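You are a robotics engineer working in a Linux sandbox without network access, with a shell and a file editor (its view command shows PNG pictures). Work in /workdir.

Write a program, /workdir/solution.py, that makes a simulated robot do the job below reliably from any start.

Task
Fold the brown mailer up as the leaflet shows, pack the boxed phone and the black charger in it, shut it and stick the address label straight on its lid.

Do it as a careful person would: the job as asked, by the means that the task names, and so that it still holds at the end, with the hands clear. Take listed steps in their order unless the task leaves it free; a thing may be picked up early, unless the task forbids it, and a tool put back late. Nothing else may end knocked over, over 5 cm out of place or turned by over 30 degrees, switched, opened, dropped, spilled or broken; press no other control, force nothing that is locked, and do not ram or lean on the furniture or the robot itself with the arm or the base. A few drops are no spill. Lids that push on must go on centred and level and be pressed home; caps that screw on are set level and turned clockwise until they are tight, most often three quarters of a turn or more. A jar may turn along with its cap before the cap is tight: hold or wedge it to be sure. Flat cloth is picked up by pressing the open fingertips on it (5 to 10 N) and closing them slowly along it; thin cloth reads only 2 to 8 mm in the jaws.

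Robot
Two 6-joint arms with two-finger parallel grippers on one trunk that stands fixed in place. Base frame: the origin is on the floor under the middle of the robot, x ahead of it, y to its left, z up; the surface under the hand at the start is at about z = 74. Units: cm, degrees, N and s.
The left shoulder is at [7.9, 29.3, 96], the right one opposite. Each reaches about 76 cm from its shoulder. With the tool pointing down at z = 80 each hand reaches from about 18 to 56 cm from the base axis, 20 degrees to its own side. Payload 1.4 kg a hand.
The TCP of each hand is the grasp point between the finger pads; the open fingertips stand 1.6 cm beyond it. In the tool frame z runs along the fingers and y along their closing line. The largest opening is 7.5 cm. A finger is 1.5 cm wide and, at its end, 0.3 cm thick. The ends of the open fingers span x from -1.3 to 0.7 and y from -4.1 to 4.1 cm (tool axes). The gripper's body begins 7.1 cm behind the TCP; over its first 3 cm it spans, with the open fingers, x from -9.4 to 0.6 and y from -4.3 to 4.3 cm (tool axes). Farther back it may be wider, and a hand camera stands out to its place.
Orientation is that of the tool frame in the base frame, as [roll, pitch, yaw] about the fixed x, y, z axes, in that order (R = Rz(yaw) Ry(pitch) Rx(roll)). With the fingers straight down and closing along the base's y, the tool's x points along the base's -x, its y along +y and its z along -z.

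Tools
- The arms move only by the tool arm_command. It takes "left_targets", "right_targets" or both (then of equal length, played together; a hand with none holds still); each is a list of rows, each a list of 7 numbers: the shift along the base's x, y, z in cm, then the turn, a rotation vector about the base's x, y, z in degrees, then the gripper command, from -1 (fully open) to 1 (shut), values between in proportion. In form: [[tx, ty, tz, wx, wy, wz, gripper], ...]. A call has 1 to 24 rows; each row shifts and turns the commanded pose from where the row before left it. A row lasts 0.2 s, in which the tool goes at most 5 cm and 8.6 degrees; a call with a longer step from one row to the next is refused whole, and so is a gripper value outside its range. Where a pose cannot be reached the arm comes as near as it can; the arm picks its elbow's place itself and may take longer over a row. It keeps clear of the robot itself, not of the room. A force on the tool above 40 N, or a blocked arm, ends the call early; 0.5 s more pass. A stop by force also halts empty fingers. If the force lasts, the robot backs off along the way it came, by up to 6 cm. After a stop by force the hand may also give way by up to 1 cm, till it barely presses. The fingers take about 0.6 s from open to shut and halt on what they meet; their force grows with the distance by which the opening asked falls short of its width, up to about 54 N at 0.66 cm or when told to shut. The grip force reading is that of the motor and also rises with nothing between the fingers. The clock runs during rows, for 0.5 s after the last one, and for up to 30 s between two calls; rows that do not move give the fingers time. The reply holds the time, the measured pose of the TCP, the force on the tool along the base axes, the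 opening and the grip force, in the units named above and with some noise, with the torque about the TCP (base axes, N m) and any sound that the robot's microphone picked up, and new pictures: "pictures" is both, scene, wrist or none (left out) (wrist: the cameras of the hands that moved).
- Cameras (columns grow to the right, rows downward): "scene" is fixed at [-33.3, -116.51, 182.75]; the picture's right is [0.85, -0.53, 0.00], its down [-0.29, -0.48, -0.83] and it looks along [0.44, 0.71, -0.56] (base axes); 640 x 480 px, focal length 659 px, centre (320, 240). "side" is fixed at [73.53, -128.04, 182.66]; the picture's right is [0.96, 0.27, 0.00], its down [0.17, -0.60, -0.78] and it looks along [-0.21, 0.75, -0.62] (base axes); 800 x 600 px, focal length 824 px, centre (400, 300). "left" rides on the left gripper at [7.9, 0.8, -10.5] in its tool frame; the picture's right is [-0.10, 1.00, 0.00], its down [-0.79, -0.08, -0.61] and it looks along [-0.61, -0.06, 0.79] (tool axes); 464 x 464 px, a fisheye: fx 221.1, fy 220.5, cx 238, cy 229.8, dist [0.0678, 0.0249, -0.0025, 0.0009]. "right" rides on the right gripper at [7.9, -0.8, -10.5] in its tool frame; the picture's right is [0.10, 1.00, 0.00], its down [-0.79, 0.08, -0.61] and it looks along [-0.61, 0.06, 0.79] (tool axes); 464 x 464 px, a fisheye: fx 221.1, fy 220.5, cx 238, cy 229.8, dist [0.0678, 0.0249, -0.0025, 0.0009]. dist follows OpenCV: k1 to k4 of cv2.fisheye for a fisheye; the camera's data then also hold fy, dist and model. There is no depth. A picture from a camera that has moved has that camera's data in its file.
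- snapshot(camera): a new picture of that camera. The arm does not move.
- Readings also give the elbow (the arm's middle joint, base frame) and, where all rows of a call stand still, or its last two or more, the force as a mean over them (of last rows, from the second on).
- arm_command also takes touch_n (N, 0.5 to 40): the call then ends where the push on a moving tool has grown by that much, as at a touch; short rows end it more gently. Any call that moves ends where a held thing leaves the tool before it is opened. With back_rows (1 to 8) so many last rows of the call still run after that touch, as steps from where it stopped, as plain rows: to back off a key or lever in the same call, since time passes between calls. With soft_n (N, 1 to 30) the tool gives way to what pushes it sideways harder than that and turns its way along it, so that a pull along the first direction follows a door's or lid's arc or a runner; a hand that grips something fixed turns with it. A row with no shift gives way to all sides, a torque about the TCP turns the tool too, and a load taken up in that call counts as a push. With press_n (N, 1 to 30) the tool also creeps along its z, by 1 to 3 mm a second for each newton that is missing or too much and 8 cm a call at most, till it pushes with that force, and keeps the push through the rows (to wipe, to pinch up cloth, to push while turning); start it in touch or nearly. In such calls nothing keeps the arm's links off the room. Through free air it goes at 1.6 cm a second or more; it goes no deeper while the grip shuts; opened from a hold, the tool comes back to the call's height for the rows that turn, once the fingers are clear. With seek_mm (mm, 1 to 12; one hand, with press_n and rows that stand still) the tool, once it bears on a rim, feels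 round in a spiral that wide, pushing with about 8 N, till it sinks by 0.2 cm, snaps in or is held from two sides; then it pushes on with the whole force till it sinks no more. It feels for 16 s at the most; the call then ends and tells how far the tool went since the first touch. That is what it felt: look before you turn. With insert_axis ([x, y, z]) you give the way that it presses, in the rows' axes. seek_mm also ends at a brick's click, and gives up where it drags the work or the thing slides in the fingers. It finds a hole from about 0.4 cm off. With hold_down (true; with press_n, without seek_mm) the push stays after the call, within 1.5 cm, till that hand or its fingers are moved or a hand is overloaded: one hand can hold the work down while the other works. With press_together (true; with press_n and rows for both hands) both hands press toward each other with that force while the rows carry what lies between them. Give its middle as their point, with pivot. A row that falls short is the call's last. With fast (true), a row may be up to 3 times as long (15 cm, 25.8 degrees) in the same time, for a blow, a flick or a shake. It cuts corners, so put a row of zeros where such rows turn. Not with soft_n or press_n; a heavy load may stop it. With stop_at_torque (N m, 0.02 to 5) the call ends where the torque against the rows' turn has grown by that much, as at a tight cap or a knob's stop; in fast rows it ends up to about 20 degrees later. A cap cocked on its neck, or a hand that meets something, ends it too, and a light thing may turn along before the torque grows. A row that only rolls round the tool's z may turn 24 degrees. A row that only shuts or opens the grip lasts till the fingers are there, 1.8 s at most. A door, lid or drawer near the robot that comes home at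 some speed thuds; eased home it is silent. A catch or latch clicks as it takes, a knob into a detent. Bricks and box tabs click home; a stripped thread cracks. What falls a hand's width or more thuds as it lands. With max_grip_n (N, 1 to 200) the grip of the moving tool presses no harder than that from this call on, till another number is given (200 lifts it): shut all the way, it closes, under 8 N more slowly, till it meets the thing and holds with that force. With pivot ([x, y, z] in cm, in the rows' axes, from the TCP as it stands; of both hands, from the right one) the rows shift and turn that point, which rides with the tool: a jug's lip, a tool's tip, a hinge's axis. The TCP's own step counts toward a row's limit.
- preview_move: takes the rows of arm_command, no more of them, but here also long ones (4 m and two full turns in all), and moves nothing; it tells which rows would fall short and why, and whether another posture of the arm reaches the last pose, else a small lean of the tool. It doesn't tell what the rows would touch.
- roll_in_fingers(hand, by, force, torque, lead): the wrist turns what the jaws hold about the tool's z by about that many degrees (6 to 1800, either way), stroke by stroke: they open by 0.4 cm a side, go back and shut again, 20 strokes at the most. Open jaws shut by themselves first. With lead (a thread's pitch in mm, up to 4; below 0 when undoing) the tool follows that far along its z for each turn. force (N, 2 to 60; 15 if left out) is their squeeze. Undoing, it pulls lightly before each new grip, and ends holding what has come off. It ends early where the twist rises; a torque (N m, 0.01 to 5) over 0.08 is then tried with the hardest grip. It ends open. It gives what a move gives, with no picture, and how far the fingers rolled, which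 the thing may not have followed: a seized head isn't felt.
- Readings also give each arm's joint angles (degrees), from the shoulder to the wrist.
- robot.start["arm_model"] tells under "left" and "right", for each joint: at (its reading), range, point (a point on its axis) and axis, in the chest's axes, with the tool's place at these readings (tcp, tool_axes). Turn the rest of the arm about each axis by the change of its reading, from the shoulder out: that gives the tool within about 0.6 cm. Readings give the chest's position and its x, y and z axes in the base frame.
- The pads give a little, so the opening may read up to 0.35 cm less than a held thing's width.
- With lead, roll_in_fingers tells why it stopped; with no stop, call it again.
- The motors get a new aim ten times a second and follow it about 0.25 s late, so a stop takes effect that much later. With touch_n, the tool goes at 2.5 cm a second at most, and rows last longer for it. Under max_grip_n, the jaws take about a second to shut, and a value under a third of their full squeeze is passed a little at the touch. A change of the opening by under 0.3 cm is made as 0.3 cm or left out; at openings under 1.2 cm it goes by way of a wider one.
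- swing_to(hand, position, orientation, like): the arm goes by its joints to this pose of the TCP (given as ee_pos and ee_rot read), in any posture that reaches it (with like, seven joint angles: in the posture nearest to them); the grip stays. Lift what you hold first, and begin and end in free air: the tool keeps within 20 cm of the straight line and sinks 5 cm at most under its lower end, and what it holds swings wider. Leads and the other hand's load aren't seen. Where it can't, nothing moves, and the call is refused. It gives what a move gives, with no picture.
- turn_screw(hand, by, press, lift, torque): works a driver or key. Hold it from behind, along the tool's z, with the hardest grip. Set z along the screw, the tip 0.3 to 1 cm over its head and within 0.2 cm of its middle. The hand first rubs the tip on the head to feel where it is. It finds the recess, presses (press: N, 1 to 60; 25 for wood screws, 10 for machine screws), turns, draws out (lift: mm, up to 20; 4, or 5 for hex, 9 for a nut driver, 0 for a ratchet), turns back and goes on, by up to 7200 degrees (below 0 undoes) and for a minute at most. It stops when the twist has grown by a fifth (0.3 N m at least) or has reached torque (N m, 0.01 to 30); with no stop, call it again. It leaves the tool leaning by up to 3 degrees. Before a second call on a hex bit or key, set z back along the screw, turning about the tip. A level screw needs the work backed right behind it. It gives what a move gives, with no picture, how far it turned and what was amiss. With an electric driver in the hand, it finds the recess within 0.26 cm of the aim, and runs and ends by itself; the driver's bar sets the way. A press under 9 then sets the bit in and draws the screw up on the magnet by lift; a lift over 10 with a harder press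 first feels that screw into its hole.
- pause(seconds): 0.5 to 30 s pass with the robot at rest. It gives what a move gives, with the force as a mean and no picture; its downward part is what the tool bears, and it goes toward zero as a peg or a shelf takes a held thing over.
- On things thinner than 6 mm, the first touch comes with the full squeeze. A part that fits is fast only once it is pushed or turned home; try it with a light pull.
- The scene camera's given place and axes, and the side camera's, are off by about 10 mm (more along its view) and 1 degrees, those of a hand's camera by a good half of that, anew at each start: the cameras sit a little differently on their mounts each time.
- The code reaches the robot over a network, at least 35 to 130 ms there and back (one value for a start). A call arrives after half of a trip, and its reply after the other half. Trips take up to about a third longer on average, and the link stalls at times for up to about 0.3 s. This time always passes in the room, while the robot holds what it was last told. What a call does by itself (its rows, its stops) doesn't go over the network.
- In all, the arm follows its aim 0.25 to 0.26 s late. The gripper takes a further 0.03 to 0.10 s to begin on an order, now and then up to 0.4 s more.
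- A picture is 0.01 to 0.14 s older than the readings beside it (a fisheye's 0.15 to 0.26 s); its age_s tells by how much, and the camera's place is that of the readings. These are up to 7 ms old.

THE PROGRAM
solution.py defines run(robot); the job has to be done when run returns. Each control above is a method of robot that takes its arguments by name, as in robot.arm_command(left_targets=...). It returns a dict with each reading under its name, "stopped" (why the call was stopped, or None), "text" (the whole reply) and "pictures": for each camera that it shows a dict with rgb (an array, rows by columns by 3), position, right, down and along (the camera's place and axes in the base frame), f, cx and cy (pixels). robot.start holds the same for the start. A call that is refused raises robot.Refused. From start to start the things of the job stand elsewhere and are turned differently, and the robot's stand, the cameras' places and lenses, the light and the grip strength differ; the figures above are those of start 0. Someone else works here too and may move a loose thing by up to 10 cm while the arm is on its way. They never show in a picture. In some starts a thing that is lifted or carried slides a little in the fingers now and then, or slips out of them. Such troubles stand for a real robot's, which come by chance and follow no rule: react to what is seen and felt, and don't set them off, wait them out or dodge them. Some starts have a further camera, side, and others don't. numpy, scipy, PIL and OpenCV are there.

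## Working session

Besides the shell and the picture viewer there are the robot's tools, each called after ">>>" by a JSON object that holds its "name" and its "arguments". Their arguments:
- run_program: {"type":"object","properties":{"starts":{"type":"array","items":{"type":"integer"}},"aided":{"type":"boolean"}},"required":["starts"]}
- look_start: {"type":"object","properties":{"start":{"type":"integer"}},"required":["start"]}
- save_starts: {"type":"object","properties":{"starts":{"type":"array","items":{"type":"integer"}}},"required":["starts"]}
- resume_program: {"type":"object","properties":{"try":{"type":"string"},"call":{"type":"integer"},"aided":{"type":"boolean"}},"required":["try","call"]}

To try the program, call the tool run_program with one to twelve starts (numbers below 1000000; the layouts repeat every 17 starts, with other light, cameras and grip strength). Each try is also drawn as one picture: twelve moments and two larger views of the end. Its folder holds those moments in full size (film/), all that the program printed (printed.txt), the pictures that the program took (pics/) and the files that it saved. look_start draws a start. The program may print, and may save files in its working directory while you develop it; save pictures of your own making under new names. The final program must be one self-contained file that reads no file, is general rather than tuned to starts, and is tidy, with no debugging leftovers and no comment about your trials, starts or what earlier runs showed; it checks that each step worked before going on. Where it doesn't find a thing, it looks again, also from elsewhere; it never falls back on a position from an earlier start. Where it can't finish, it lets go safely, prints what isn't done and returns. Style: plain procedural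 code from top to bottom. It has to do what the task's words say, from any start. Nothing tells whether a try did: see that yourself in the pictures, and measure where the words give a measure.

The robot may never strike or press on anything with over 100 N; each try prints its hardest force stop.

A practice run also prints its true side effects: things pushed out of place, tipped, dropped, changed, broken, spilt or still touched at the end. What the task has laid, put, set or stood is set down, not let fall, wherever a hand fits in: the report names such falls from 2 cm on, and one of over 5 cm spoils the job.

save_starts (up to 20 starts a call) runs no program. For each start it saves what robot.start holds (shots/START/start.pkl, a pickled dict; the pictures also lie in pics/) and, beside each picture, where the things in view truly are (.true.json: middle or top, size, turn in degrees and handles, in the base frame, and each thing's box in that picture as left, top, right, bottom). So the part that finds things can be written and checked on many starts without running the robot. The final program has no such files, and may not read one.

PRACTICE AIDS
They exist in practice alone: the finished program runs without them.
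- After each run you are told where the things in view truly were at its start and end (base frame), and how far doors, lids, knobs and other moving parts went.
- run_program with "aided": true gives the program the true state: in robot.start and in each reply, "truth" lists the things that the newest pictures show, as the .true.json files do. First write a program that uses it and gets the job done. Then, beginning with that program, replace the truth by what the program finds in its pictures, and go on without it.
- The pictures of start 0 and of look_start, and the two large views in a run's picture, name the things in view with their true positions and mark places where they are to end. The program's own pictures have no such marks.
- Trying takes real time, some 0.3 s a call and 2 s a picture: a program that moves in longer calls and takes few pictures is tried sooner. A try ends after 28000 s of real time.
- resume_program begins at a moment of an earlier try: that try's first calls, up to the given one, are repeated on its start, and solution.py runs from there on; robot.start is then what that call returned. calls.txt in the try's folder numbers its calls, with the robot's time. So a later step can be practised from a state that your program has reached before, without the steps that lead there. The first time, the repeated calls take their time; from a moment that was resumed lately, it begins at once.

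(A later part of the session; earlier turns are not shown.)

```bash
cd /workdir; ls; wc -l src/*.py; cat src/p1_math.py src/p2_arm.py
```

```text
__pycache__
build.py
dev.py
dry.py
harness.py
kin.py
lib.py
pics
resume_from
runs
shots
solution.py
src
start0
steps.py
tmp
   69 src/p1_math.py
  197 src/p2_arm.py
  274 src/p3_see.py
   91 src/p3b_find.py
  123 src/p4_calib.py
  108 src/p5_survey.py
  234 src/p6_handle.py
  280 src/p7_fold.py
  156 src/p8_pack.py
  172 src/p8b_label.py
   94 src/p9_main.py
 1798 total
import re
from functools import partial
from itertools import product
from types import SimpleNamespace

import cv2
import numpy as np

HANDS = ('left', 'right')
SIDE = {'left': 1, 'right': -1}
OTHER = {'left': 'right', 'right': 'left'}
TABLE = 74.0
UP = np.array([0., 0., 1.])

S = SimpleNamespace()


# ---------------------------------------------------------------- rotations

def vec(*values):
    return np.array(values, float)


def unit(v):
    return v / (np.linalg.norm(v, axis=-1, keepdims=True) + 1e-12)


def cos_sin(degrees):
    return np.cos(np.radians(degrees)), np.sin(np.radians(degrees))


def rot(w):
    """The matrix of a rotation vector in degrees."""
    return cv2.Rodrigues(np.radians(np.asarray(w, float)))[0]


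def rotvec(R):
    return np.degrees(cv2.Rodrigues(np.ascontiguousarray(R))[0].ravel())


def rot_x(a):
    return rot((a, 0, 0))


def rot_y(a):
    return rot((0, a, 0))


def rot_z(a):
    return rot((0, 0, a))


def heading(R):
    return float(np.degrees(np.arctan2(R[1, 0], R[0, 0])))


def wrapped(angle, period=360):
    return (angle + period / 2) % period - period / 2


def tool_axes(along, camera_side):
    """The tool's frame from the way its fingers point and the side its camera is on."""
    z = unit(vec(*along))
    x = unit(vec(*camera_side) - z * (z @ camera_side))
    return np.array([x, np.cross(z, x), z]).T


class Trouble(Exception):
    """A step did not go as planned."""
from p1_math import *


# ---------------------------------------------------------------- the arms

JOINTS = [0, 1, 3, 4, 5, 6]
STIFFNESS = vec(72, 70, 80, 12, 10.5, 10.5)  # N m per radian
TIP = 1.6
OPEN = 7.5
STAND = vec(15.1, 86)  # the front and the top of the robot's stand
GRIPPER = np.array([(x, side * y, z, radius) for side in (1, -1) for x, y, z, radius in (
    (0.3, 4.1, -0.4, 1.7), (9.1, 0, -12.5, 1.9), (-7.6, 3.3, -7, 4.1), (-0.5, 5.1, -6, 2.5), (-3.4, 0, -13.4, 3.5),
    (-2.8, 0, -17.9, 4), (-8, 0, -11.8, 2.4))])  # the balls that the robot keeps off itself, in the tool's frame


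def set_up(robot):
    start = robot.start
    S.robot, S.reading, S.heard, S.holder, S.carried = robot, start, '', None, None
    S.arm, S.error, S.command, S.things, S.astray = {}, {}, {}, {}, dict.fromkeys(HANDS, False)
    for hand in HANDS:
        model, chest = start['arm_model'][hand], vec(*start['chest position'])
        u, _, vt = np.linalg.svd(np.array(model['tool_axes']).T)
        S.arm[hand] = SimpleNamespace(
            zero=np.array(model['at'])[JOINTS], limits=(np.array(model['range'])[JOINTS] + (1, -1)).T,
            points=np.array(model['point'])[JOINTS] + chest, axes=unit(np.array(model['axis'])[JOINTS]),
            tcp=chest + model['tcp'], R=u @ vt)
        S.error[hand] = np.zeros(15)  # joint offsets, shift of the shoulder, shift and turn of the camera
        S.command[hand] = (*read_pose(hand), read_opening(hand))


def read_pose(hand):
    roll, pitch, yaw = S.reading[hand + '_ee_rot']
    return vec(*S.reading[hand + '_ee_pos']), rot_z(yaw) @ rot_y(pitch) @ rot_x(roll)


def read_joints(hand):
    return np.array(S.reading[hand + '_joint angles'], float)[JOINTS]


def read_opening(hand):
    return float(np.clip(S.reading[hand + '_gripper_width'], 0, OPEN))


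def forward(hand, q):
    """TCP, tool frame, joint places and joint axes at these joint angles."""
    arm = S.arm[hand]
    R, t, points, axes = np.eye(3), np.zeros(3), [], []
    for point, axis, angle in zip(arm.points, arm.axes, q - arm.zero):
        points.append(R @ point + t)
        axes.append(R @ axis)
        R = R @ rot(axis * angle)
        t = points[-1] - R @ point
    return R @ arm.tcp + t, R @ arm.R, np.array(points), np.array(axes)


def inverse(hand, point, R, lever):
    """The joint readings that truly put the end of a lever in the tool's frame on a point. Where the
    joints cannot give the frame R as well, the tool leans. Also returns the misses in cm and degrees."""
    arm, offset, point = S.arm[hand], S.error[hand][:6], point - S.error[hand][6:9]
    q = arm.zero.copy()
    for weight in [15] * 20 + [3] * 20:
        tcp, frame, points, axes = forward(hand, q + offset)
        end, twist = tcp + frame @ lever, rotvec(R @ frame.T)
        miss = np.r_[point - end, weight * np.radians(twist)]
        if np.linalg.norm(miss) < 0.01:
            break
        J = np.r_[np.cross(axes, end - points).T, weight * axes.T]
        J[:, np.where(J.T @ miss > 0, q >= arm.limits[1], q <= arm.limits[0])] = 0
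        step = np.degrees(np.linalg.solve(J.T @ J + 0.3 * np.eye(6), J.T @ miss))
        q = np.clip(q + step * 25 / max(25, abs(step).max()), *arm.limits)
    return q, np.linalg.norm(miss[:3]), np.linalg.norm(twist)


def corrected(hand, q, p, R, error):
    """Where the tool truly is when it is read at (p, R)."""
    read, true = forward(hand, q), forward(hand, q + error[:6])
    return p + true[0] - read[0] + error[6:9], true[1] @ read[1].T @ R


def true_pose(hand):
    return corrected(hand, read_joints(hand), *read_pose(hand), S.error[hand])


def goal(hand, point, R, opening=0., finger=0., force=None, give=15):
    """The command that puts a fingertip (finger = 1 or -1 along the tool's y, 0 for between the two)
    on a point, the tool leaning by up to `give` degrees if it must. The soft joints are wound up
    beyond that pose so that the tip pushes with `force`."""
    q, miss, lean = inverse(hand, point, R, vec(0, finger * opening / 2, TIP))
    if miss > 0.5 or lean > give:
        raise Trouble(f'the {hand} hand cannot reach {np.round(point)}')
    if force is not None:
        _, _, points, axes = forward(hand, q + S.error[hand][:6])
        torque = np.cross(axes, point - points) @ force / 100
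        q = np.clip(q + np.degrees(torque / STIFFNESS), *S.arm[hand].limits)
    return *forward(hand, q)[:2], opening


def shifted(command, shift, opening=None):
    return command[0] + shift, command[1], command[2] if opening is None else opening


def turned(command, pivot, turn):
    return pivot + rot(turn) @ (command[0] - pivot), rot(turn) @ command[1], command[2]


def stand_gap(command):
    """How far the gripper keeps from the robot's own stand."""
    centres = command[0] + GRIPPER[:, :3] @ command[1].T
    beyond = centres[:, ::2] - STAND
    return (np.linalg.norm(np.maximum(beyond, 0), axis=1) + np.minimum(beyond.max(1), 0) - GRIPPER[:, 3]).min()


def off_the_stand(command):
    for _ in range(20):
        if stand_gap(command) < 0.6:
            command = turned(command, command[0] + command[1][:, 2] * TIP, (0, 2, 0))
    return command


def toward(start, end, distance, angle):
    """The command that leaves `start` for `end` by at most so many cm and degrees."""
    shift, twist = end[0] - start[0], rotvec(end[1] @ start[1].T)
    shift = unit(shift) * min(distance, np.linalg.norm(shift))
    twist = unit(twist) * min(angle, np.linalg.norm(twist))
    return start[0] + shift, rot(twist) @ start[1], end[2]


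def apart(a, b):
    return vec(np.linalg.norm(b[0] - a[0]), np.linalg.norm(rotvec(b[1] @ a[1].T)))


def rows_along(start, way, speed, turn):
    """Commands at most `speed` cm and `turn` degrees apart that lead through a list of commands."""
    rows = []
    for a, b in zip([start] + way, way):
        count = max(1, int(np.ceil(max(apart(a, b) / (speed, turn)))))
        rows += [off_the_stand(toward(a, b, *apart(a, b) * k / count)) for k in range(1, count + 1)]
    return rows


def play(ways, options):
    """Sends one call's rows, keeps track of the commanded poses and returns how many rows ran."""
    sent, targets = {hand: [S.command[hand]] for hand in ways}, {}
    for hand, rows in sent.items():
        for wanted in ways[hand]:
            rows.append(toward(rows[-1], wanted, 4.95, 8.55))
        targets[hand + '_targets'] = [
            [*map(float, b[0] - a[0]), *map(float, rotvec(b[1] @ a[1].T)), float(1 - 2 * b[2] / OPEN)]
            for a, b in zip(rows, rows[1:])]
    S.reading = S.robot.arm_command(**targets, **options)
    S.heard += S.reading.get('heard') or ''
    stopped = S.reading['stopped']
    short = {key.split()[0]: text for key, text in S.reading.items() if 'out of reach' in key}
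    ended = re.search(r'row (\d+)', stopped or ''.join(short.values()))
    for hand, rows in sent.items():
        ran = min(int(ended[1]), len(rows) - 1) if ended else len(rows) - 1
        lack = re.search(r'short by ([\d.]+) cm and ([\d.]+)', short.get(hand, ''))
        S.command[hand] = toward(rows[ran], rows[ran - 1], float(lack[1]), float(lack[2]))[:2] + rows[ran][2:] if lack else rows[ran]
        S.astray[hand] |= hand in short
    for hand in HANDS if stopped else ():
        S.command[hand], S.astray[hand] = (*read_pose(hand), S.command[hand][2]), True
    if stopped and 'left the tool' not in stopped:
        raise Trouble(stopped)
    return ran


def move(ways, speed=3., turn=8., rest=0, **options):
    """Leads each hand through its list of commands; `rest` rows at the end stand still."""
    ways = {hand: rows_along(S.command[hand], way, speed, turn) for hand, way in ways.items()}
    count = max(map(len, ways.values())) + rest
    ways = {hand: way + way[-1:] * (count - len(way)) for hand, way in ways.items()}
    done = 0
    while done < count:
        done += play({hand: way[done:done + 24] for hand, way in ways.items()}, options)
    for hand, way in ways.items():
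        if S.astray[hand] and not S.reading['stopped'] and apart(S.command[hand], way[-1])[0] > 3:
            raise Trouble(f'the {hand} hand did not get to its place')


def travel(ways, **options):
    """A quick move that ends in free air, where what the hand sags is made up for from then on."""
    move(ways, speed=4.8, turn=8.2, rest=2, **options)
    for hand in ways:
        command, reading = S.command[hand], (*read_pose(hand), S.command[hand][2])
        lag = apart(command, reading)
        if lag[0] > 3 and not S.astray[hand]:
            raise Trouble(f'the {hand} hand is held up')
        S.command[hand] = toward(command, reading, *lag * (1 if S.astray[hand] else 0.3))
        S.astray[hand] = False


def go(hand, *way, **options):
    move({hand: list(way)}, **options)


def grip(hand, opening, **options):
    go(hand, shifted(S.command[hand], 0, opening), rest=3, **options)
```

```bash
cd /workdir; cat src/p5_survey.py src/p6_handle.py
```

```text
from p4_calib import *


# ---------------------------------------------------------------- poses
# Poses are written for the left hand in the mailer's frame and mirrored for the right hand.

FRONT, BACK, OUT, IN = (-1, 0, 0), (1, 0, 0), (0, 1, 0), (0, -1, 0)
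ROOM = lying(0, 0, 0)


def lean(forward=0., inward=0.):
    """The way the fingers point when they lean from straight down."""
    return vec(np.tan(np.radians(forward)), -np.tan(np.radians(inward)), -1)


def mirrored(hand, frame=None):
    frame = frame or S.mailer
    return vec(*frame.origin[:2], TABLE), rot_z(heading(frame.axes)) * (1, SIDE[hand], 1)


def aim(hand, point, along, camera=FRONT, opening=0., finger=None, force=None, frame=None):
    """The command that puts a fingertip, the one toward `finger` if given, on a point."""
    origin, axes = mirrored(hand, frame)
    R = tool_axes(axes @ along, axes @ camera)
    sign = 0 if finger is None else np.sign(R[:, 1] @ axes @ finger)
    return goal(hand, origin + axes @ point, R, opening, sign, None if force is None else axes @ force)


def fingertip(hand, finger=None):
    origin, axes = mirrored(hand)
    p, R = true_pose(hand)
    sign = 0 if finger is None else np.sign(R[:, 1] @ axes @ finger)
    return (p + R @ vec(0, sign * read_opening(hand) / 2, TIP) - origin) @ axes


def above(command, height):
    return shifted(command, UP * height)


def rise(*hands, height=14.):
    """Eases off whatever the hands push on and takes the fingertips straight up to a height."""
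    here = {hand: (*read_pose(hand), S.command[hand][2]) for hand in hands}
    move({hand: [pose, above(pose, max(height - fingertip(hand)[2], 0))] for hand, pose in here.items()})


def holds(hand):
    return S.holder == hand and read_opening(hand) > 0.08


def let_go(hand):
    """Eases off, opens the jaws if there is card in them and draws them back."""
    go(hand, (*read_pose(hand), S.command[hand][2]), speed=1.5)
    if 0.08 < read_opening(hand) < 4:
        grip(hand, 4)
    go(hand, shifted(S.command[hand], UP * 2 - S.command[hand][1][:, 2] * 7))
    S.holder = None if S.holder == hand else S.holder


def press(spots, newtons):
    """Each hand comes down with shut jaws on its spot (point, way of the fingers) and stays pressing."""
    ways = {hand: [aim(hand, *spot, force=-UP * push) for push in (0, min(4, newtons), newtons)]
            for hand, spot in spots.items()}
    travel({hand: [above(way[0], 12), above(way[0], 3)] for hand, way in ways.items()})
    move(ways, speed=0.8, rest=1)


# ---------------------------------------------------------------- the survey

OUTLOOKS = (((34, 17, 23), lean(8, 6)), ((42, 31, 24), lean(22, 0)), ((36, 31, 20), lean(12, 0)))
POSTURES = (((44, 12, 14), lean(15, 10), FRONT), ((46, 10, 12), lean(35, 0), FRONT),
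            ((30, 10, 12), lean(-10, 15), FRONT), ((35, 14, 12), lean(0, 0), (-0.5, -0.8, 0)),
            ((33, 15, 14), lean(0, 20), (-0.6, 0.8, 0)), ((38, 6, 11), lean(20, 28), OUT),
            ((36, 14, 13), lean(10, 50), OUT), ((28, 6, 10), lean(15, 28), OUT))


def survey():
    """Calibrates both arms and maps the bench."""
    S.mailer, S.sightings, S.places = lying(36, 0, 0), [], []
    pictures = {hand: [] for hand in HANDS}
    for opening in (OPEN, 0):
        travel({hand: [aim(hand, *OUTLOOKS[0], opening=opening, frame=ROOM)] * 3 for hand in HANDS})
        for hand in HANDS:
            pictures[hand].append(photograph(hand))
    S.mount = {hand: fit_mount(pictures[hand]) for hand in HANDS}
    views = []
    for hand in HANDS:
        S.error[hand][9:] = S.mount[hand][0]
    for outlook in OUTLOOKS:
        travel({hand: [aim(hand, *outlook, frame=ROOM)] for hand in HANDS})
        for hand in HANDS:
            views.append(photograph(hand))
            sight_blank(views[-1])
    for hand in HANDS:
        for posture in POSTURES:
            travel({hand: [aim(hand, *posture, frame=ROOM)]})
            sight_blank(photograph(hand))
        travel({hand: [aim(hand, *OUTLOOKS[-1], frame=ROOM)]})
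    if min(sum(sighting.hand == hand for sighting in S.sightings) for hand in HANDS) < 3:
        raise Trouble('the flat mailer was not found')
    for view in views:
        view.position, view.axes = camera_pose(view, S.error[view.hand])
    S.things = {name: max((find(name, view) for view in views), key=lambda thing: thing.score) for name in SIZE}
    S.wood = np.max([from_above(view, abs(view.tones[..., 1]) < 0.25, 0, 1.) for view in views], 0) > 0.5
    S.mat = np.max([from_above(view, view.tones[..., 2] < -0.45, 0, 1.) for view in views], 0) > 0.5


def things_found():
    return bool(S.things)
from p5_survey import *


# ---------------------------------------------------------------- looking at the mailer

LOOKOUT = ((-3, 17, 19), lean(8, 6))
POSE_SLACK = vec(1.5, 1.5, 0.1, 0.3, 0.3, 5)


def moved(mailer, shift=(0, 0), turn=0., **folds):
    new = lying(*mailer.origin[:2] + shift, heading(mailer.axes) + turn)
    new.folds = {**mailer.folds, **folds}
    return new


def fold_score(views, mailer):
    score = 0
    for view in views:
        panel, points, halves, _ = placed_edges(mailer.origin, mailer.axes, mailer.folds, view.position)
        _, offsets, strength, weight = edge_marks(view, points, halves, 4)
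        score += weight @ (support(offsets, strength, 1.5) - CHANCE)
    return score


def locate(views, guesses, unsure):
    """The mailer's pose and folds in these views; the folds named in `unsure` are sought over a range."""
    def fit(guess, reach):
        bent = {name: 6 for name in NAMES if name in unsure or abs(guess.folds.get(name, 0)) > 3}
        return fit_mailer(views, guess, POSE_SLACK, VIEW_SLACK, bent, reach)

    def refold(best, cameras):
        for name, (low, high) in unsure.items():
            tries = [SimpleNamespace(**{**vars(best), 'folds': {**best.folds, name: angle}})
                     for angle in np.arange(low, high + 1, 4.)]
            best = max(tries + [best], key=lambda guess: fold_score(cameras, guess))
        return fit(best, 8)

    found = []
    for span, turns in ((1.5, (0,)), (4.5, (-8, 0, 8)), (10.5, (-12, 0, 12))):
        offsets = np.arange(-span, span + 1, 3)
        for guess in guesses:
            starts = [guess] + [moved(guess, (x, y), turn) for x in offsets for y in offsets for turn in turns]
            found.append(refold(*max((fit(start, 16) for start in starts), key=lambda result: result[0].score))[0])
        best = max(found, key=lambda result: result.score)
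        if best.match > 0.55:
            break
    return best


def look(outcomes=(), unsure=None):
    """Takes the free hands to their lookouts and finds the mailer anew. Each of the outcomes gives folds
    that may have changed. With its back wall creased, the blank rests on that or on its base."""
    guesses = [moved(S.mailer, **folds) for folds in (*outcomes, {})]
    for guess in list(guesses):
        base, back = guess.folds.get('base', 0), guess.folds.get('back', 0)
        if S.holder and not holds(S.holder) and back > 60:
            base, back = 43, 0
        if 8 < base + back < 60:
            guesses += [moved(guess, base=tipped, back=base + back - tipped)
                        for tipped in np.linspace(0, base + back, 2 + int(base + back) // 20) if abs(tipped - guess.folds.get('base', 0)) > 4]
    hands = [hand for hand in HANDS if not holds(hand)]
    square = lying(np.clip(S.mailer.origin[0], 32, 41), S.mailer.origin[1], 0)
    rise(*hands)
    for shift in (0, (-3, 3, 3), (3, 2, 2)):
        travel({hand: [aim(hand, vec(*LOOKOUT[0]) + shift, LOOKOUT[1], frame=square)] for hand in hands})
        S.views = [photograph(hand) for hand in hands]
        found = locate(S.views, guesses, unsure or {})
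        if found.match > 0.45:
            S.mailer = found
            return found.folds
    raise Trouble('the mailer was not found')


# ---------------------------------------------------------------- the phone and the charger

def spot(name, hand):
    """Looks for a loose thing from above its last place, and from either side of that if need be."""
    x, y, _ = S.things[name].origin
    x = np.clip(x - 4, 30, 48)
    for aside in (0, 12, -12):
        point = (x, np.clip(SIDE[hand] * y + aside, 8, 40), 20)
        travel({hand: [aim(hand, point, lean(max(10, x - 26), 0), frame=ROOM)]})
        thing = find(name, photograph(hand))
        if thing.score > 0.45:
            S.things[name] = thing
            return thing
    raise Trouble(f'the {name} was not found')


def grasp_pose(thing, grasp, opening, give=10):
    """The right hand's fingertips on the table on both sides of a thing."""
    turn, tilt, along = grasp
    axes = rot_z(heading(thing.axes) + turn)
    point = vec(*thing.origin[:2], TABLE + 0.25 + 0.7 * cos_sin(tilt)[1]) + axes[:, 0] * along
    return goal('right', point, axes @ tool_axes(lean(tilt, 0), FRONT), opening, give=give)


def find_grasp(name, tilts, alongs=(0,)):
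    """(turn, tilt, shift along the thing) of the most upright grasp that the right arm can take."""
    thing = S.things[name]
    for along in alongs:
        for tilt in tilts:
            for turn in sorted((0, 180), key=lambda turn: abs(wrapped(heading(thing.axes) + turn - 20))):
                try:
                    pose = grasp_pose(thing, (turn, tilt, along), OPEN, give=1)
                    grasp_pose(thing, (turn, tilt - 4, along), OPEN, give=1)
                except Trouble:
                    continue
                if stand_gap(pose) > 1:
                    return turn, tilt, along
    return None


def holding(name):
    return abs(read_opening('right') - SIZE[name][1]) < 0.7


def pick(name, tilts, alongs=(0,)):
    """Grips the phone or the charger across its width and lifts it a little; returns the grasp."""
    thing = spot(name, 'right')
    for _ in range(4):
        grasp = find_grasp(name, tilts, alongs)
        if grasp is None:
            raise Trouble(f'the {name} lies out of reach')
        pose = grasp_pose(thing, grasp, OPEN)
        travel({'right': [shifted(pose, -pose[1][:, 2] * 4 + UP * 7)]})
        seen = find(name, photograph('right'))
        S.things[name] = seen if seen.score > 0.4 else spot(name, 'right')
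        change = np.linalg.norm(S.things[name].origin - thing.origin)
        twist = wrapped(heading(S.things[name].axes) - heading(thing.axes), 180)
        thing = S.things[name] = lying(*S.things[name].origin[:2], heading(thing.axes) + twist)
        if change < 1.5 and abs(twist) < 8 and seen.score > 0.4:
            break
    pose = grasp_pose(thing, grasp, OPEN)
    travel({'right': [above(pose, 4)]})
    go('right', pose, speed=1.5, rest=1)
    grip('right', 0, max_grip_n=200)
    S.carried = name, thing, grasp
    go('right', shifted(pose, UP * 3, 0), speed=1.5)
    if not holding(name):
        raise Trouble(f'the {name} is not in the fingers')
    return grasp


def put_down(name, place, grasp, height=4.):
    """Carries what the right hand holds to a place on the bench and lays it there."""
    pose = grasp_pose(place, grasp, 0)
    rise('right', height=height)
    go('right', above(pose, height), above(pose, 3), rest=1)
    if not holding(name):
        raise Trouble(f'the {name} slipped from the fingers')
    go('right', pose, speed=1., rest=2)
    S.things[name], S.carried = place, None
    grip('right', OPEN)
    rise('right')


def area(thing, size, margin):
    local = (table_grid(0, 1.) - thing.origin) @ thing.axes
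    return (abs(local[..., :2]) < size[:2] / 2 + margin).all(-1)


def best_cell(blocked, stencil, cost):
    """The (x, y) at which a stencil covers the least that is blocked, for the least cost."""
    covered = cv2.filter2D(blocked.astype(np.float32), -1, stencil.astype(np.float32))
    grid = table_grid(0, 1.)
    return grid[np.unravel_index((covered + cost(grid[..., 0], grid[..., 1])).argmin(), covered.shape)][:2]


def set_aside(name):
    """Lays the phone or the charger where it is easy to take and clear of the work."""
    other, = {'phone', 'charger'} - {name}
    blocked = (S.zone | area(S.things[other], SIZE[other], 2.5) | ~(S.free | S.mat)) + 0.03 * S.mat
    stencil = (abs(np.stack(np.mgrid[-9:10, -9:10], -1)) <= SIZE[name][:2] / 2 + 1.5).all(-1)
    _, tilt, along = pick(name, (12, 6, 18, 0, 24, -6, 30, -12, 36, 42, 48), (0, -SIZE[name][0] / 5))
    x, y = best_cell(blocked, stencil, lambda x, y: 0.01 * np.hypot(x - 44, y + 30) + np.max(
        [x - 48 - 0.4 * min(tilt, 12), 34 - x, abs(y + 32) - 14, 0 * x], 0) ** 2)
    put_down(name, lying(x, y, 0), (0, tilt, along))


# ---------------------------------------------------------------- making room

def blank_area(mailer, margin):
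    inside = panel_at((table_grid(0, 1.) - mailer.origin) @ mailer.axes) >= 0
    return cv2.dilate(inside.astype(np.uint8), disc(margin)) > 0


def drag_way(start, end):
    """Poses that lead the blank to its place, keeping away from what stands left of and behind it."""
    poses = np.array([[*start.origin[:2], heading(start.axes)], [*end.origin[:2], heading(end.axes)]])
    corner = vec(*poses[:, :2].min(0), poses[1, 2])
    return [lying(*pose) for pose in np.r_[np.linspace(poses[0], corner, 5), np.linspace(corner, poses[1], 3)[1:]]]


def plan_room():
    """Chooses where to fold, near the best reach of both arms: one place for the flat blank and one
    for the box once its lid is up."""
    S.free = cv2.morphologyEx(S.wood.astype(np.uint8), cv2.MORPH_OPEN, disc(2)) > 0
    for name in ('phone', 'charger'):
        S.free |= area(S.things[name], SIZE[name], 3.5) & ~S.mat
    S.free &= ~area(S.things['label'], SIZE['label'], 0.5)
    cells = np.stack(np.mgrid[-32:33, -32:33], -1)
    u, v = cells[..., 0], cells[..., 1]
    S.side_place = lying(*best_cell(~S.free, (abs(u) < 8) & (abs(v - 1) < 26), lambda x, y: (
        0.3 * (x - 38) ** 2 + 0.02 * y ** 2 + 9 * np.maximum(np.maximum(abs(x - 39) - 3, abs(y + 4) - 7), 0))), 0)
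    blank = cv2.dilate((panel_at(cells) >= 0).astype(np.uint8), disc(1)) * (u > -9)
    S.place = lying(*best_cell(~S.free, blank | ((abs(u - 10) < 7) & (v > 0) & (v < 22)), lambda x, y: (
        0.05 * (x - 37) ** 2 + 0.05 * (y - S.side_place.origin[1]) ** 2
        + 9 * np.maximum(np.maximum(abs(x - 37) - 5, abs(y + 4) - 7), 0))), 0)
    S.zone = blank_area(S.place, 3) | area(S.side_place, vec(14, 54), 0)
    for pose in drag_way(S.mailer, S.place):
        S.zone |= blank_area(pose, 2)


def in_the_way(name):
    return (area(S.things[name], SIZE[name], 0.5) & S.zone).any() or not find_grasp(name, PACKING_TILTS)


PACKING_TILTS = (10, 16, 22)


def drag_blank():
    """Both hands press on the blank and slide it to its place, pulling harder as they lag."""
    middle, along = (S.mailer.origin[0] + S.place.origin[0]) / 2, lean(12, 0)
    point = min(vec((0, 13, CARD), (8, 12, CARD), (17.5, 11.3, CARD)), key=lambda point: abs(middle + point[0] - 39))
    press(dict.fromkeys(HANDS, (point, along)), 6)
    pull = {hand: -6 * UP for hand in HANDS}
    for pose in drag_way(S.mailer, S.place)[1:] + [S.place] * 6:
        S.mailer = moved(pose)
        move({hand: [aim(hand, point, along, force=pull[hand])] for hand in HANDS}, speed=1.5)
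        lag = {hand: (point - fingertip(hand)) * (1, 1, 0) for hand in HANDS}
        if pose is S.place and max(map(np.linalg.norm, lag.values())) < 0.3:
            break
        pull = {hand: np.clip(pull[hand] + 2 * lag[hand], -7, 7) for hand in HANDS}
```

```bash
cd /workdir; cat src/p7_fold.py src/p9_main.py
```

```text
from p6_handle import *


# ---------------------------------------------------------------- folding the box
# A crease springs back to about half of the furthest that it has been bent, so what has to stay
# up by itself is first folded flat.

def fold(name):
    return S.mailer.folds.get(name, 0)


def fold_back_ear(hand):
    """Lifts the flat ear's edge by the friction of a finger's pad, then pushes the ear over and flat."""
    def pose(out, height, tilt, force=None):
        return aim(hand, (7.8, EAR_V + out, height), lean(12, tilt), opening=5, finger=OUT, force=force)

    press({OTHER[hand]: ((8, 6, CARD), lean(15, 10))}, 12)
    travel({hand: [above(pose(6.5, 0, 15), 10), above(pose(6.5, 0, 15), 3)]})
    if fold(hand + ' back ear') < 12:
        go(hand, pose(6.5, 0, 15), pose(6.5, 0, 15, (0, 0, -4)), speed=1, rest=1)
        go(hand, pose(5.07, 0, 15, (0, -2, -4)), pose(5.07, 0, 15, (0, -8, -3)), speed=1, rest=1)
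        flick = []
        for angle in (14, 28, 42, 55):
            c, s = cos_sin(angle)
            flick.append(pose(5.07 * c, 5.07 * s + 0.7, 15 - 0.4 * angle, (0, -8 * c, -5.6 * s)))
        go(hand, *flick, speed=4.9, turn=8.5)
        go(hand, pose(7, 5, 25), pose(6.3, 1, 25))
    way = [pose(6.3, 0.3, 25), pose(4.2, 0.5, 25), pose(3.3, 1.2, 25, (0, -2, 0))]
    for angle in range(40, 161, 20):
        c, s = cos_sin(angle)
        way.append(pose(3.6 * c, 3.6 * s + CARD, 25 - 0.06 * angle, (0, -1.5 * s, 1.5 * c)))
    go(hand, *way, pose(-3.6, 0.6, 15, (0, 0, -8)), speed=1.5, rest=1)
    go(hand, pose(-3.6, 0.9, 15), pose(-1, 6, 15), pose(2, 9, 15))


def back_ear_stands(hand):
    name = hand + ' back ear'
    return 72 < look([{name: 90}], {name: (0, 120)})[name] < 115


def back_ear_pose(hand, angle, tilt, opening=0., push=0.):
    """Jaws round the standing back ear, when the back wall is at this angle."""
    c, s = cos_sin(angle)
    point = (DEPTH + 3.3 * c - 2.9 * s, EAR_V, CARD / 2 + 3.3 * s + 2.9 * c)
    return aim(hand, point, lean(tilt, 0), opening=opening, force=-UP * push)


def take_back_ear(hand, angle, tilt):
    travel({hand: [above(back_ear_pose(hand, angle, tilt + 8, 4.5), 7)]})
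    go(hand, back_ear_pose(hand, angle, tilt, 4.5), rest=1)
    grip(hand, 0, max_grip_n=200)
    if read_opening(hand) < 0.08:
        raise Trouble(f'the {hand} back ear is not in the fingers')


def turn_back_wall(hand, angles, upright, push=3.):
    """Turns the back wall by the ear in the jaws; the fingers point straight down at the angle `upright`."""
    go(hand, *[back_ear_pose(hand, angle, angle - upright, push=push) for angle in angles], rest=2)


def crease_back_wall():
    """Bends the back wall for good, so that the lid's weight can tip the front of the blank up."""
    start = fold('back')
    take_back_ear('right', start, 1)
    turn_back_wall('right', np.linspace(start, start + 54 - fold('base'), 9), start - 1)
    turn_back_wall('right', start + vec(45, 36, 27, 19), start - 1, 1)
    let_go('right')


def back_wall_creased():
    folds = look([{'base': 0, 'back': 19}], {'base': (0, 32), 'back': (0, 32)})
    return folds['base'] + folds['back'] > 12


def push_front_wall(end):
    """The left hand's near finger pushes the front wall round its crease, as hard as that takes."""
    def pose(angle, force=None):
        c, s = cos_sin(angle)
        point = (-DEPTH - 4.6 * c - 0.3 * s, 3.5, 0.45 + 4.6 * s - 0.3 * c)
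        late = ramp(angle, 30, 178)
        return aim('left', point, lean(24 - 24 * late, 28), OUT, OPEN - 1.5 * late, FRONT, force)

    angle, push = -99, 2.
    for _ in range(24):
        u, _, z = fingertip('left', FRONT)
        before, angle = angle, np.degrees(np.arctan2(z - 0.45, -DEPTH - u)) + 4
        if angle > end - 4:
            break
        push = np.clip(push + 0.2 * (14 - angle + before), 2, 12)
        c, s = cos_sin(angle)
        go('left', pose(min(angle + 14, end), (push * s, 0, push * c)), speed=1.2)
    if end > 150:
        go('left', pose(178, (0, 0, -11)), speed=1, rest=1)
    go('left', *[pose(back) for back in np.arange(min(angle, 170), 0.57 * end - 30, -15)], speed=2)


def fold_front_wall():
    """Pressing the creased back wall down tips the front up, and a finger goes under the front wall."""
    def under(distance, depth, tilt):
        c, s = cos_sin(tipped)
        point = (DEPTH - distance * c - depth * s, 3.5, max(distance * s - depth * c, 0.6))
        return aim('left', point, lean(tilt, 28), OUT, OPEN, FRONT)

    def on_base(angle, push=0.):
        c, s = cos_sin(angle)
        return aim('right', (DEPTH - 7.6 * c, 0.5, CARD + 7.6 * s), lean(5, 28), force=-UP * push)

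    tipped = fold('base') + fold('back')
    if fold('front') < 22:
        press({'right': ((8.5, 0.5, CARD), lean(8, 24))}, 4)
        travel({'left': [above(under(18.6, 1.8, 7), 9), under(18.6, 1.8, 7)]})
        go('left', under(16.5, 2.4, 18), under(14.3, 2.6, 28), speed=1, rest=1)
        rise('right', height=7)
        travel({'right': [above(on_base(tipped), 5), above(on_base(tipped), 1.5)]})
        go('right', on_base(tipped), on_base(tipped / 2, 3), on_base(0, 7), on_base(0, 13), speed=0.8, rest=1)
        push_front_wall(90)
        rise('right', height=9)
        press({'right': ((2.8, 0.5, CARD), lean(5, 28))}, 14)
    else:
        press({'right': ((2.8, 0.5, CARD), lean(5, 28))}, 14)
        c, s = cos_sin(fold('front'))
        outside = aim('left', (-DEPTH - 6.5 * c - 1.8, 3.5, 4.6 * s - 0.8), lean(12, 28), OUT, OPEN, FRONT)
        travel({'left': [above(outside, 9), outside]})
    push_front_wall(170)


def front_wall_stands():
    ears = {hand + ' front ear': (-50, 10) for hand in HANDS}
    folds = look([{'front': 88, **dict.fromkeys(ears, -35)}, {'front': 40}], {'front': (0, 110), **ears})
    return 74 < folds['front'] < 110


def fold_front_ear(hand):
    """Turns the ear of the standing front wall inward in the jaws, then pinches it flat on the wall."""
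    wall = rot_y(fold('front') - 90)

    def gripped(angle, opening, jaws=None, radius=3.9):
        (c, s), (jaw_c, jaw_s) = cos_sin(angle), cos_sin(angle if jaws is None else jaws)
        point = vec(-DEPTH, EAR_V, CARD / 2) + wall @ (radius * s, radius * c, 3.4)
        return aim(hand, point, wall @ -UP, wall @ (-jaw_s, -jaw_c, 0), opening, (-jaw_c, jaw_s, 0))

    def swept(angle, opening, push=0.):
        c, s = cos_sin(angle)
        point = (-DEPTH + 3.3 * s - 0.9 * max(c, 0) - 0.2 * min(c, 0), EAR_V + 3.3 * c + 1.8 * s * s, 3.4)
        return aim(hand, point, lean(0, 22), OUT, opening, BACK, vec(c, -s, 0) * push)

    press({OTHER[hand]: ((-0.5, 13, CARD), lean(12, 8))}, 12)
    if fold(hand + ' front ear') < 62:
        travel({hand: [above(gripped(-62, OPEN, 35, 3.6), 9), gripped(-62, OPEN, 35, 3.6)]})
        closing = zip((-45, -30, -15, 0, 8, 15, 25, 35), (7, 6, 5, 4, 3, 2, 1, 0.5))
        go(hand, *[gripped(angle, opening, 35, 3.6) for angle, opening in closing], speed=1, rest=1, max_grip_n=25)
        go(hand, gripped(35, 0), rest=3)
        go(hand, *[gripped(angle, 0) for angle in range(50, 151, 10)], rest=1)
        go(hand, *[gripped(angle, 0) for angle in range(140, 89, -10)])
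        go(hand, gripped(90, 3), gripped(90, 3), above(gripped(90, 3), 6), max_grip_n=200)
    go(hand, above(swept(60, 7), 7), swept(60, 7))
    closing = zip((80, 100, 120, 135, 150, 165), (7, 7, 6, 4.5, 3, 2))
    go(hand, *[swept(angle, opening, 1) for angle, opening in closing], speed=0.8, rest=1)
    go(hand, aim(hand, (0.15 - DEPTH, 6.2, 3.4), lean(0, 22), OUT), speed=0.5, rest=4, max_grip_n=200)
    go(hand, *[swept(angle, opening) for angle, opening in ((165, 2), (140, 4), (120, 6), (90, 7))], speed=1)
    go(hand, above(swept(80, 7), 7), speed=2)


def front_ear_stands(hand):
    name = hand + ' front ear'
    return look([{name: 92}], {name: (-50, 110)})[name] > 80


def hold_back_wall_up():
    """Leaves the left hand holding the back wall upright by its ear. The right wrist starts the turn,
    and while both hands hold, they slide the box to where its sides have room."""
    if holds('left'):
        return
    start = fold('back')
    take_back_ear('right', start, -2)
    turn_back_wall('right', np.linspace(start, 50, 9), start + 2)
    take_back_ear('left', 50, 2)
    S.mailer = moved(S.side_place, **{**S.mailer.folds, 'base': 0, 'back': 50})
    move({'right': [back_ear_pose('right', 50, 48 - start, push=2)], 'left': [back_ear_pose('left', 50, 2, push=2)]},
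         speed=1.2, turn=3, rest=1)
    let_go('right')
    turn_back_wall('left', np.linspace(50, 88, 7), 48)
    S.holder = 'left'
    look([{'back': 88}], {'back': (70, 100)})


def square_front_wall():
    """Pushes the front wall in till its ears stand on the base, so that the sides' rims fit over them."""
    def pose(gap, push=0.):
        return aim('right', (-DEPTH - gap, 5, 5), lean(-6, 28), OUT, force=vec(push, 0, 0))

    travel({'right': [above(pose(4), 7), pose(4)]})
    go('right', pose(1.5), pose(0.3, 2), pose(0, 4), speed=0.8, rest=1)
    go('right', pose(0.3), pose(3), above(pose(3), 6), speed=1.5)


def hold_wall(hand):
    def pose(opening, push=0.):
        return aim(hand, (-1.5, 9.53, 3.6), lean(22, 0), opening=opening, force=-UP * push)

    if not holds(hand):
        travel({hand: [above(pose(4), 7)]})
        go(hand, pose(4), rest=1)
        grip(hand, 0, max_grip_n=200)
    go(hand, pose(0, 4), speed=1, rest=1)
    S.holder = hand


def side_pose(hand, v, z, tilt, opening, force=None):
    """The inner fingertip on a point over the middle of a side, the fingers leaning inward."""
    return aim(hand, (-1.5, v, z), lean(22 / cos_sin(tilt)[0] ** 0.8, tilt), FRONT, opening, IN, force)


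def raise_side(hand, rock):
    """The other hand rocks the box so that the fingertips get under the side, which they then push up."""
    def pose(angle, radius, tilt, opening):
        c, s = cos_sin(angle)
        return side_pose(hand, WIDTH + radius * c, radius * s, tilt, opening, vec(0, -s, c))

    holder, level = OTHER[hand], S.command[OTHER[hand]]
    origin, axes = mirrored(holder)
    v, z = vec(*cos_sin(rock - 2)) * (23.42 + WIDTH) - (WIDTH, 1.9)
    go(holder, turned(level, origin + axes[:, 1] * WIDTH, axes[:, 0] * rock * SIDE[hand]), turn=4, rest=1)
    travel({hand: [side_pose(hand, v + 2.5, 15, 35, 0), side_pose(hand, v + 2.5, z, 35, 0)]})
    go(hand, side_pose(hand, v - 1.5, z, 35, 0), speed=1.2, rest=1)
    move({hand: [pose(angle, 11.3, 40, 0) for angle in np.linspace(5 + 2 * rock, 48, 4)], holder: [level]},
         speed=1.2, turn=4, rest=1)
    go(hand, pose(58, 11.3, 48, 3.5), pose(74, 10.9, 52, 6), speed=1.2)


def roll_side(hand):
    """Rolls the side's outer half in over the ears while the outer finger backs the wall. The inner finger
    first draws the narrow rim over, then rides up so that the tabs clear the base, and at last drags
    them down into their slots."""
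    def pose(angle, radius, tilt, push, pull=0.):
        c, s = cos_sin(angle)
        v, z = 9.5 + radius * c + 0.45 * s, 6.65 + radius * s - 0.45 * c
        return side_pose(hand, v, z, tilt, min(7, (10.2 - v) / cos_sin(tilt)[0] + 5 * ramp(angle, 150, 100)),
                         vec(0, -s, c) * push + vec(0, c, s) * pull)

    def astride(v, z, opening, push=0.):
        return aim(hand, (-1.5, v, z), lean(22, 0), opening=opening, force=-UP * push)

    go(hand, pose(100, 4.3, 55, 2), pose(120, 4, 55, 3), pose(135, 3.8, 52, 3), pose(150, 3.8, 46, 3),
       pose(165, 4, 40, 3), pose(180, 4.5, 32, 3, 1), speed=1.2, rest=1)
    S.heard = ''
    go(hand, pose(195, 5.2, 22, 2, 1), pose(210, 5.7, 12, 1.5), pose(225, 5.7, 5, 1, -1), pose(240, 5.6, 0, 0, -2),
       speed=0.8, rest=1, max_grip_n=200)
    for squeeze in (8, 12, 6, 14, 10):
        go(hand, astride(8.7, 1.3, 2.8), astride(9.1, 1.4, 1.9), astride(9.5, 1.7, 0), speed=0.2, rest=4, max_grip_n=200)
        if read_opening(hand) < 1.2 and S.heard.count('click') < 2:
            go(hand, astride(9.5, 2.1, 1.3), rest=3)
            go(hand, astride(9.5, 2.1, 0), rest=5, max_grip_n=squeeze)
            for push in (6, 1.6 * squeeze):
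                if S.heard.count('click') < 2:
                    go(hand, astride(9.5, 1.9, 0, push), speed=1, rest=1)
        if S.heard.count('click') > 1:
            break


def fold_side(hand):
    if hand == 'right':
        hold_back_wall_up()
        square_front_wall()
    else:
        hold_wall('right')
    raise_side(hand, {'right': 9, 'left': 20}[hand])
    roll_side(hand)
    let_go(hand)


def side_locked(hand):
    """A side whose tabs are not in springs back."""
    wall, rim, liner = (f'{hand} {part}' for part in ('wall', 'rim', 'liner'))
    locked = {wall: 90, rim: 82, liner: 98, 'front': 88, 'back': 88, hand + ' front ear': 90, hand + ' back ear': 90}
    if look([locked, {wall: 50, rim: 45, liner: 50}], {wall: (0, 95)})[wall] < 75:
        return False
    S.mailer = moved(S.mailer, **locked)
    let_go(OTHER[hand])
    return True
from p8b_label import *


# ---------------------------------------------------------------- the job

def make_room():
    plan_room()
    for name in ('charger', 'phone'):
        if in_the_way(name):
            set_aside(name)


def room_made():
    rise(*HANDS)
    for name in ('charger', 'phone'):
        spot(name, 'right')
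    look()
    return not (in_the_way('charger') or in_the_way('phone'))


def blank_in_place():
    look()
    return np.linalg.norm(S.mailer.origin - S.place.origin) < 1.5 and abs(heading(S.mailer.axes)) < 4


def for_each(text, act, check, things=HANDS):
    return [(text.format(thing), partial(act, thing), partial(check, thing)) for thing in things]


STEPS = [
    ('find the things', survey, things_found),
    ('make room', make_room, room_made),
    ('slide the blank to its place', drag_blank, blank_in_place),
    *for_each('fold the {} back ear', fold_back_ear, back_ear_stands),
    ('crease the back wall', crease_back_wall, back_wall_creased),
    ('fold the front wall', fold_front_wall, front_wall_stands),
    *for_each('fold the {} front ear', fold_front_ear, front_ear_stands),
    *for_each('roll the {} side in', fold_side, side_locked, ('right', 'left')),
    *for_each('pack the {}', pack, packed, ('phone', 'charger')),
    *for_each('fold the {} wing', fold_wing, wing_stands),
    ('fold the flap', fold_flap, flap_folded),
    ('tuck the flap in', tuck_flap, flap_tucked),
    ('shut the lid', shut_lid, lid_shut),
    ('turn the box', turn_box, box_turned),
    ('take the label', take_label, label_taken),
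    ('lay the label on the lid', lay_label, label_on_lid),
    ('press the label on straight', press_label, label_straight),
]


def back_off():
    """Puts back what is being carried and frees the hands, but for one that holds the box."""
    if S.carried and holding(S.carried[0]):
        put_down(*S.carried, height=11)
    S.carried = None
    for hand in sorted(HANDS, key=read_opening, reverse=True):
        if not holds(hand):
            let_go(hand)


def withdraw():
    rise(*HANDS)
    travel({hand: [aim(hand, *OUTLOOKS[-1], frame=ROOM)] for hand in HANDS})


def attempt(name, action):
    """What an action returns, or False if it runs into trouble."""
    try:
        return action()
    except (Trouble, S.robot.Refused) as trouble:
        print(f'Trouble trying to {name}: {trouble}')
        return False


def carry_out(name, act, check):
    for _ in range(4):
        if attempt(name, act) is False:
            attempt('back off', back_off)
        if attempt(name, check):
            return True
    return False


def run(robot):
    set_up(robot)
    for index, step in enumerate(STEPS):
        if not carry_out(*step):
            print('Not done:', '; '.join(name for name, _, _ in STEPS[index:]))
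            S.holder = None
            attempt('let go', back_off)
            break
    else:
        print('The mailer is packed, shut and labelled.')
    attempt('take the hands away', withdraw)
```

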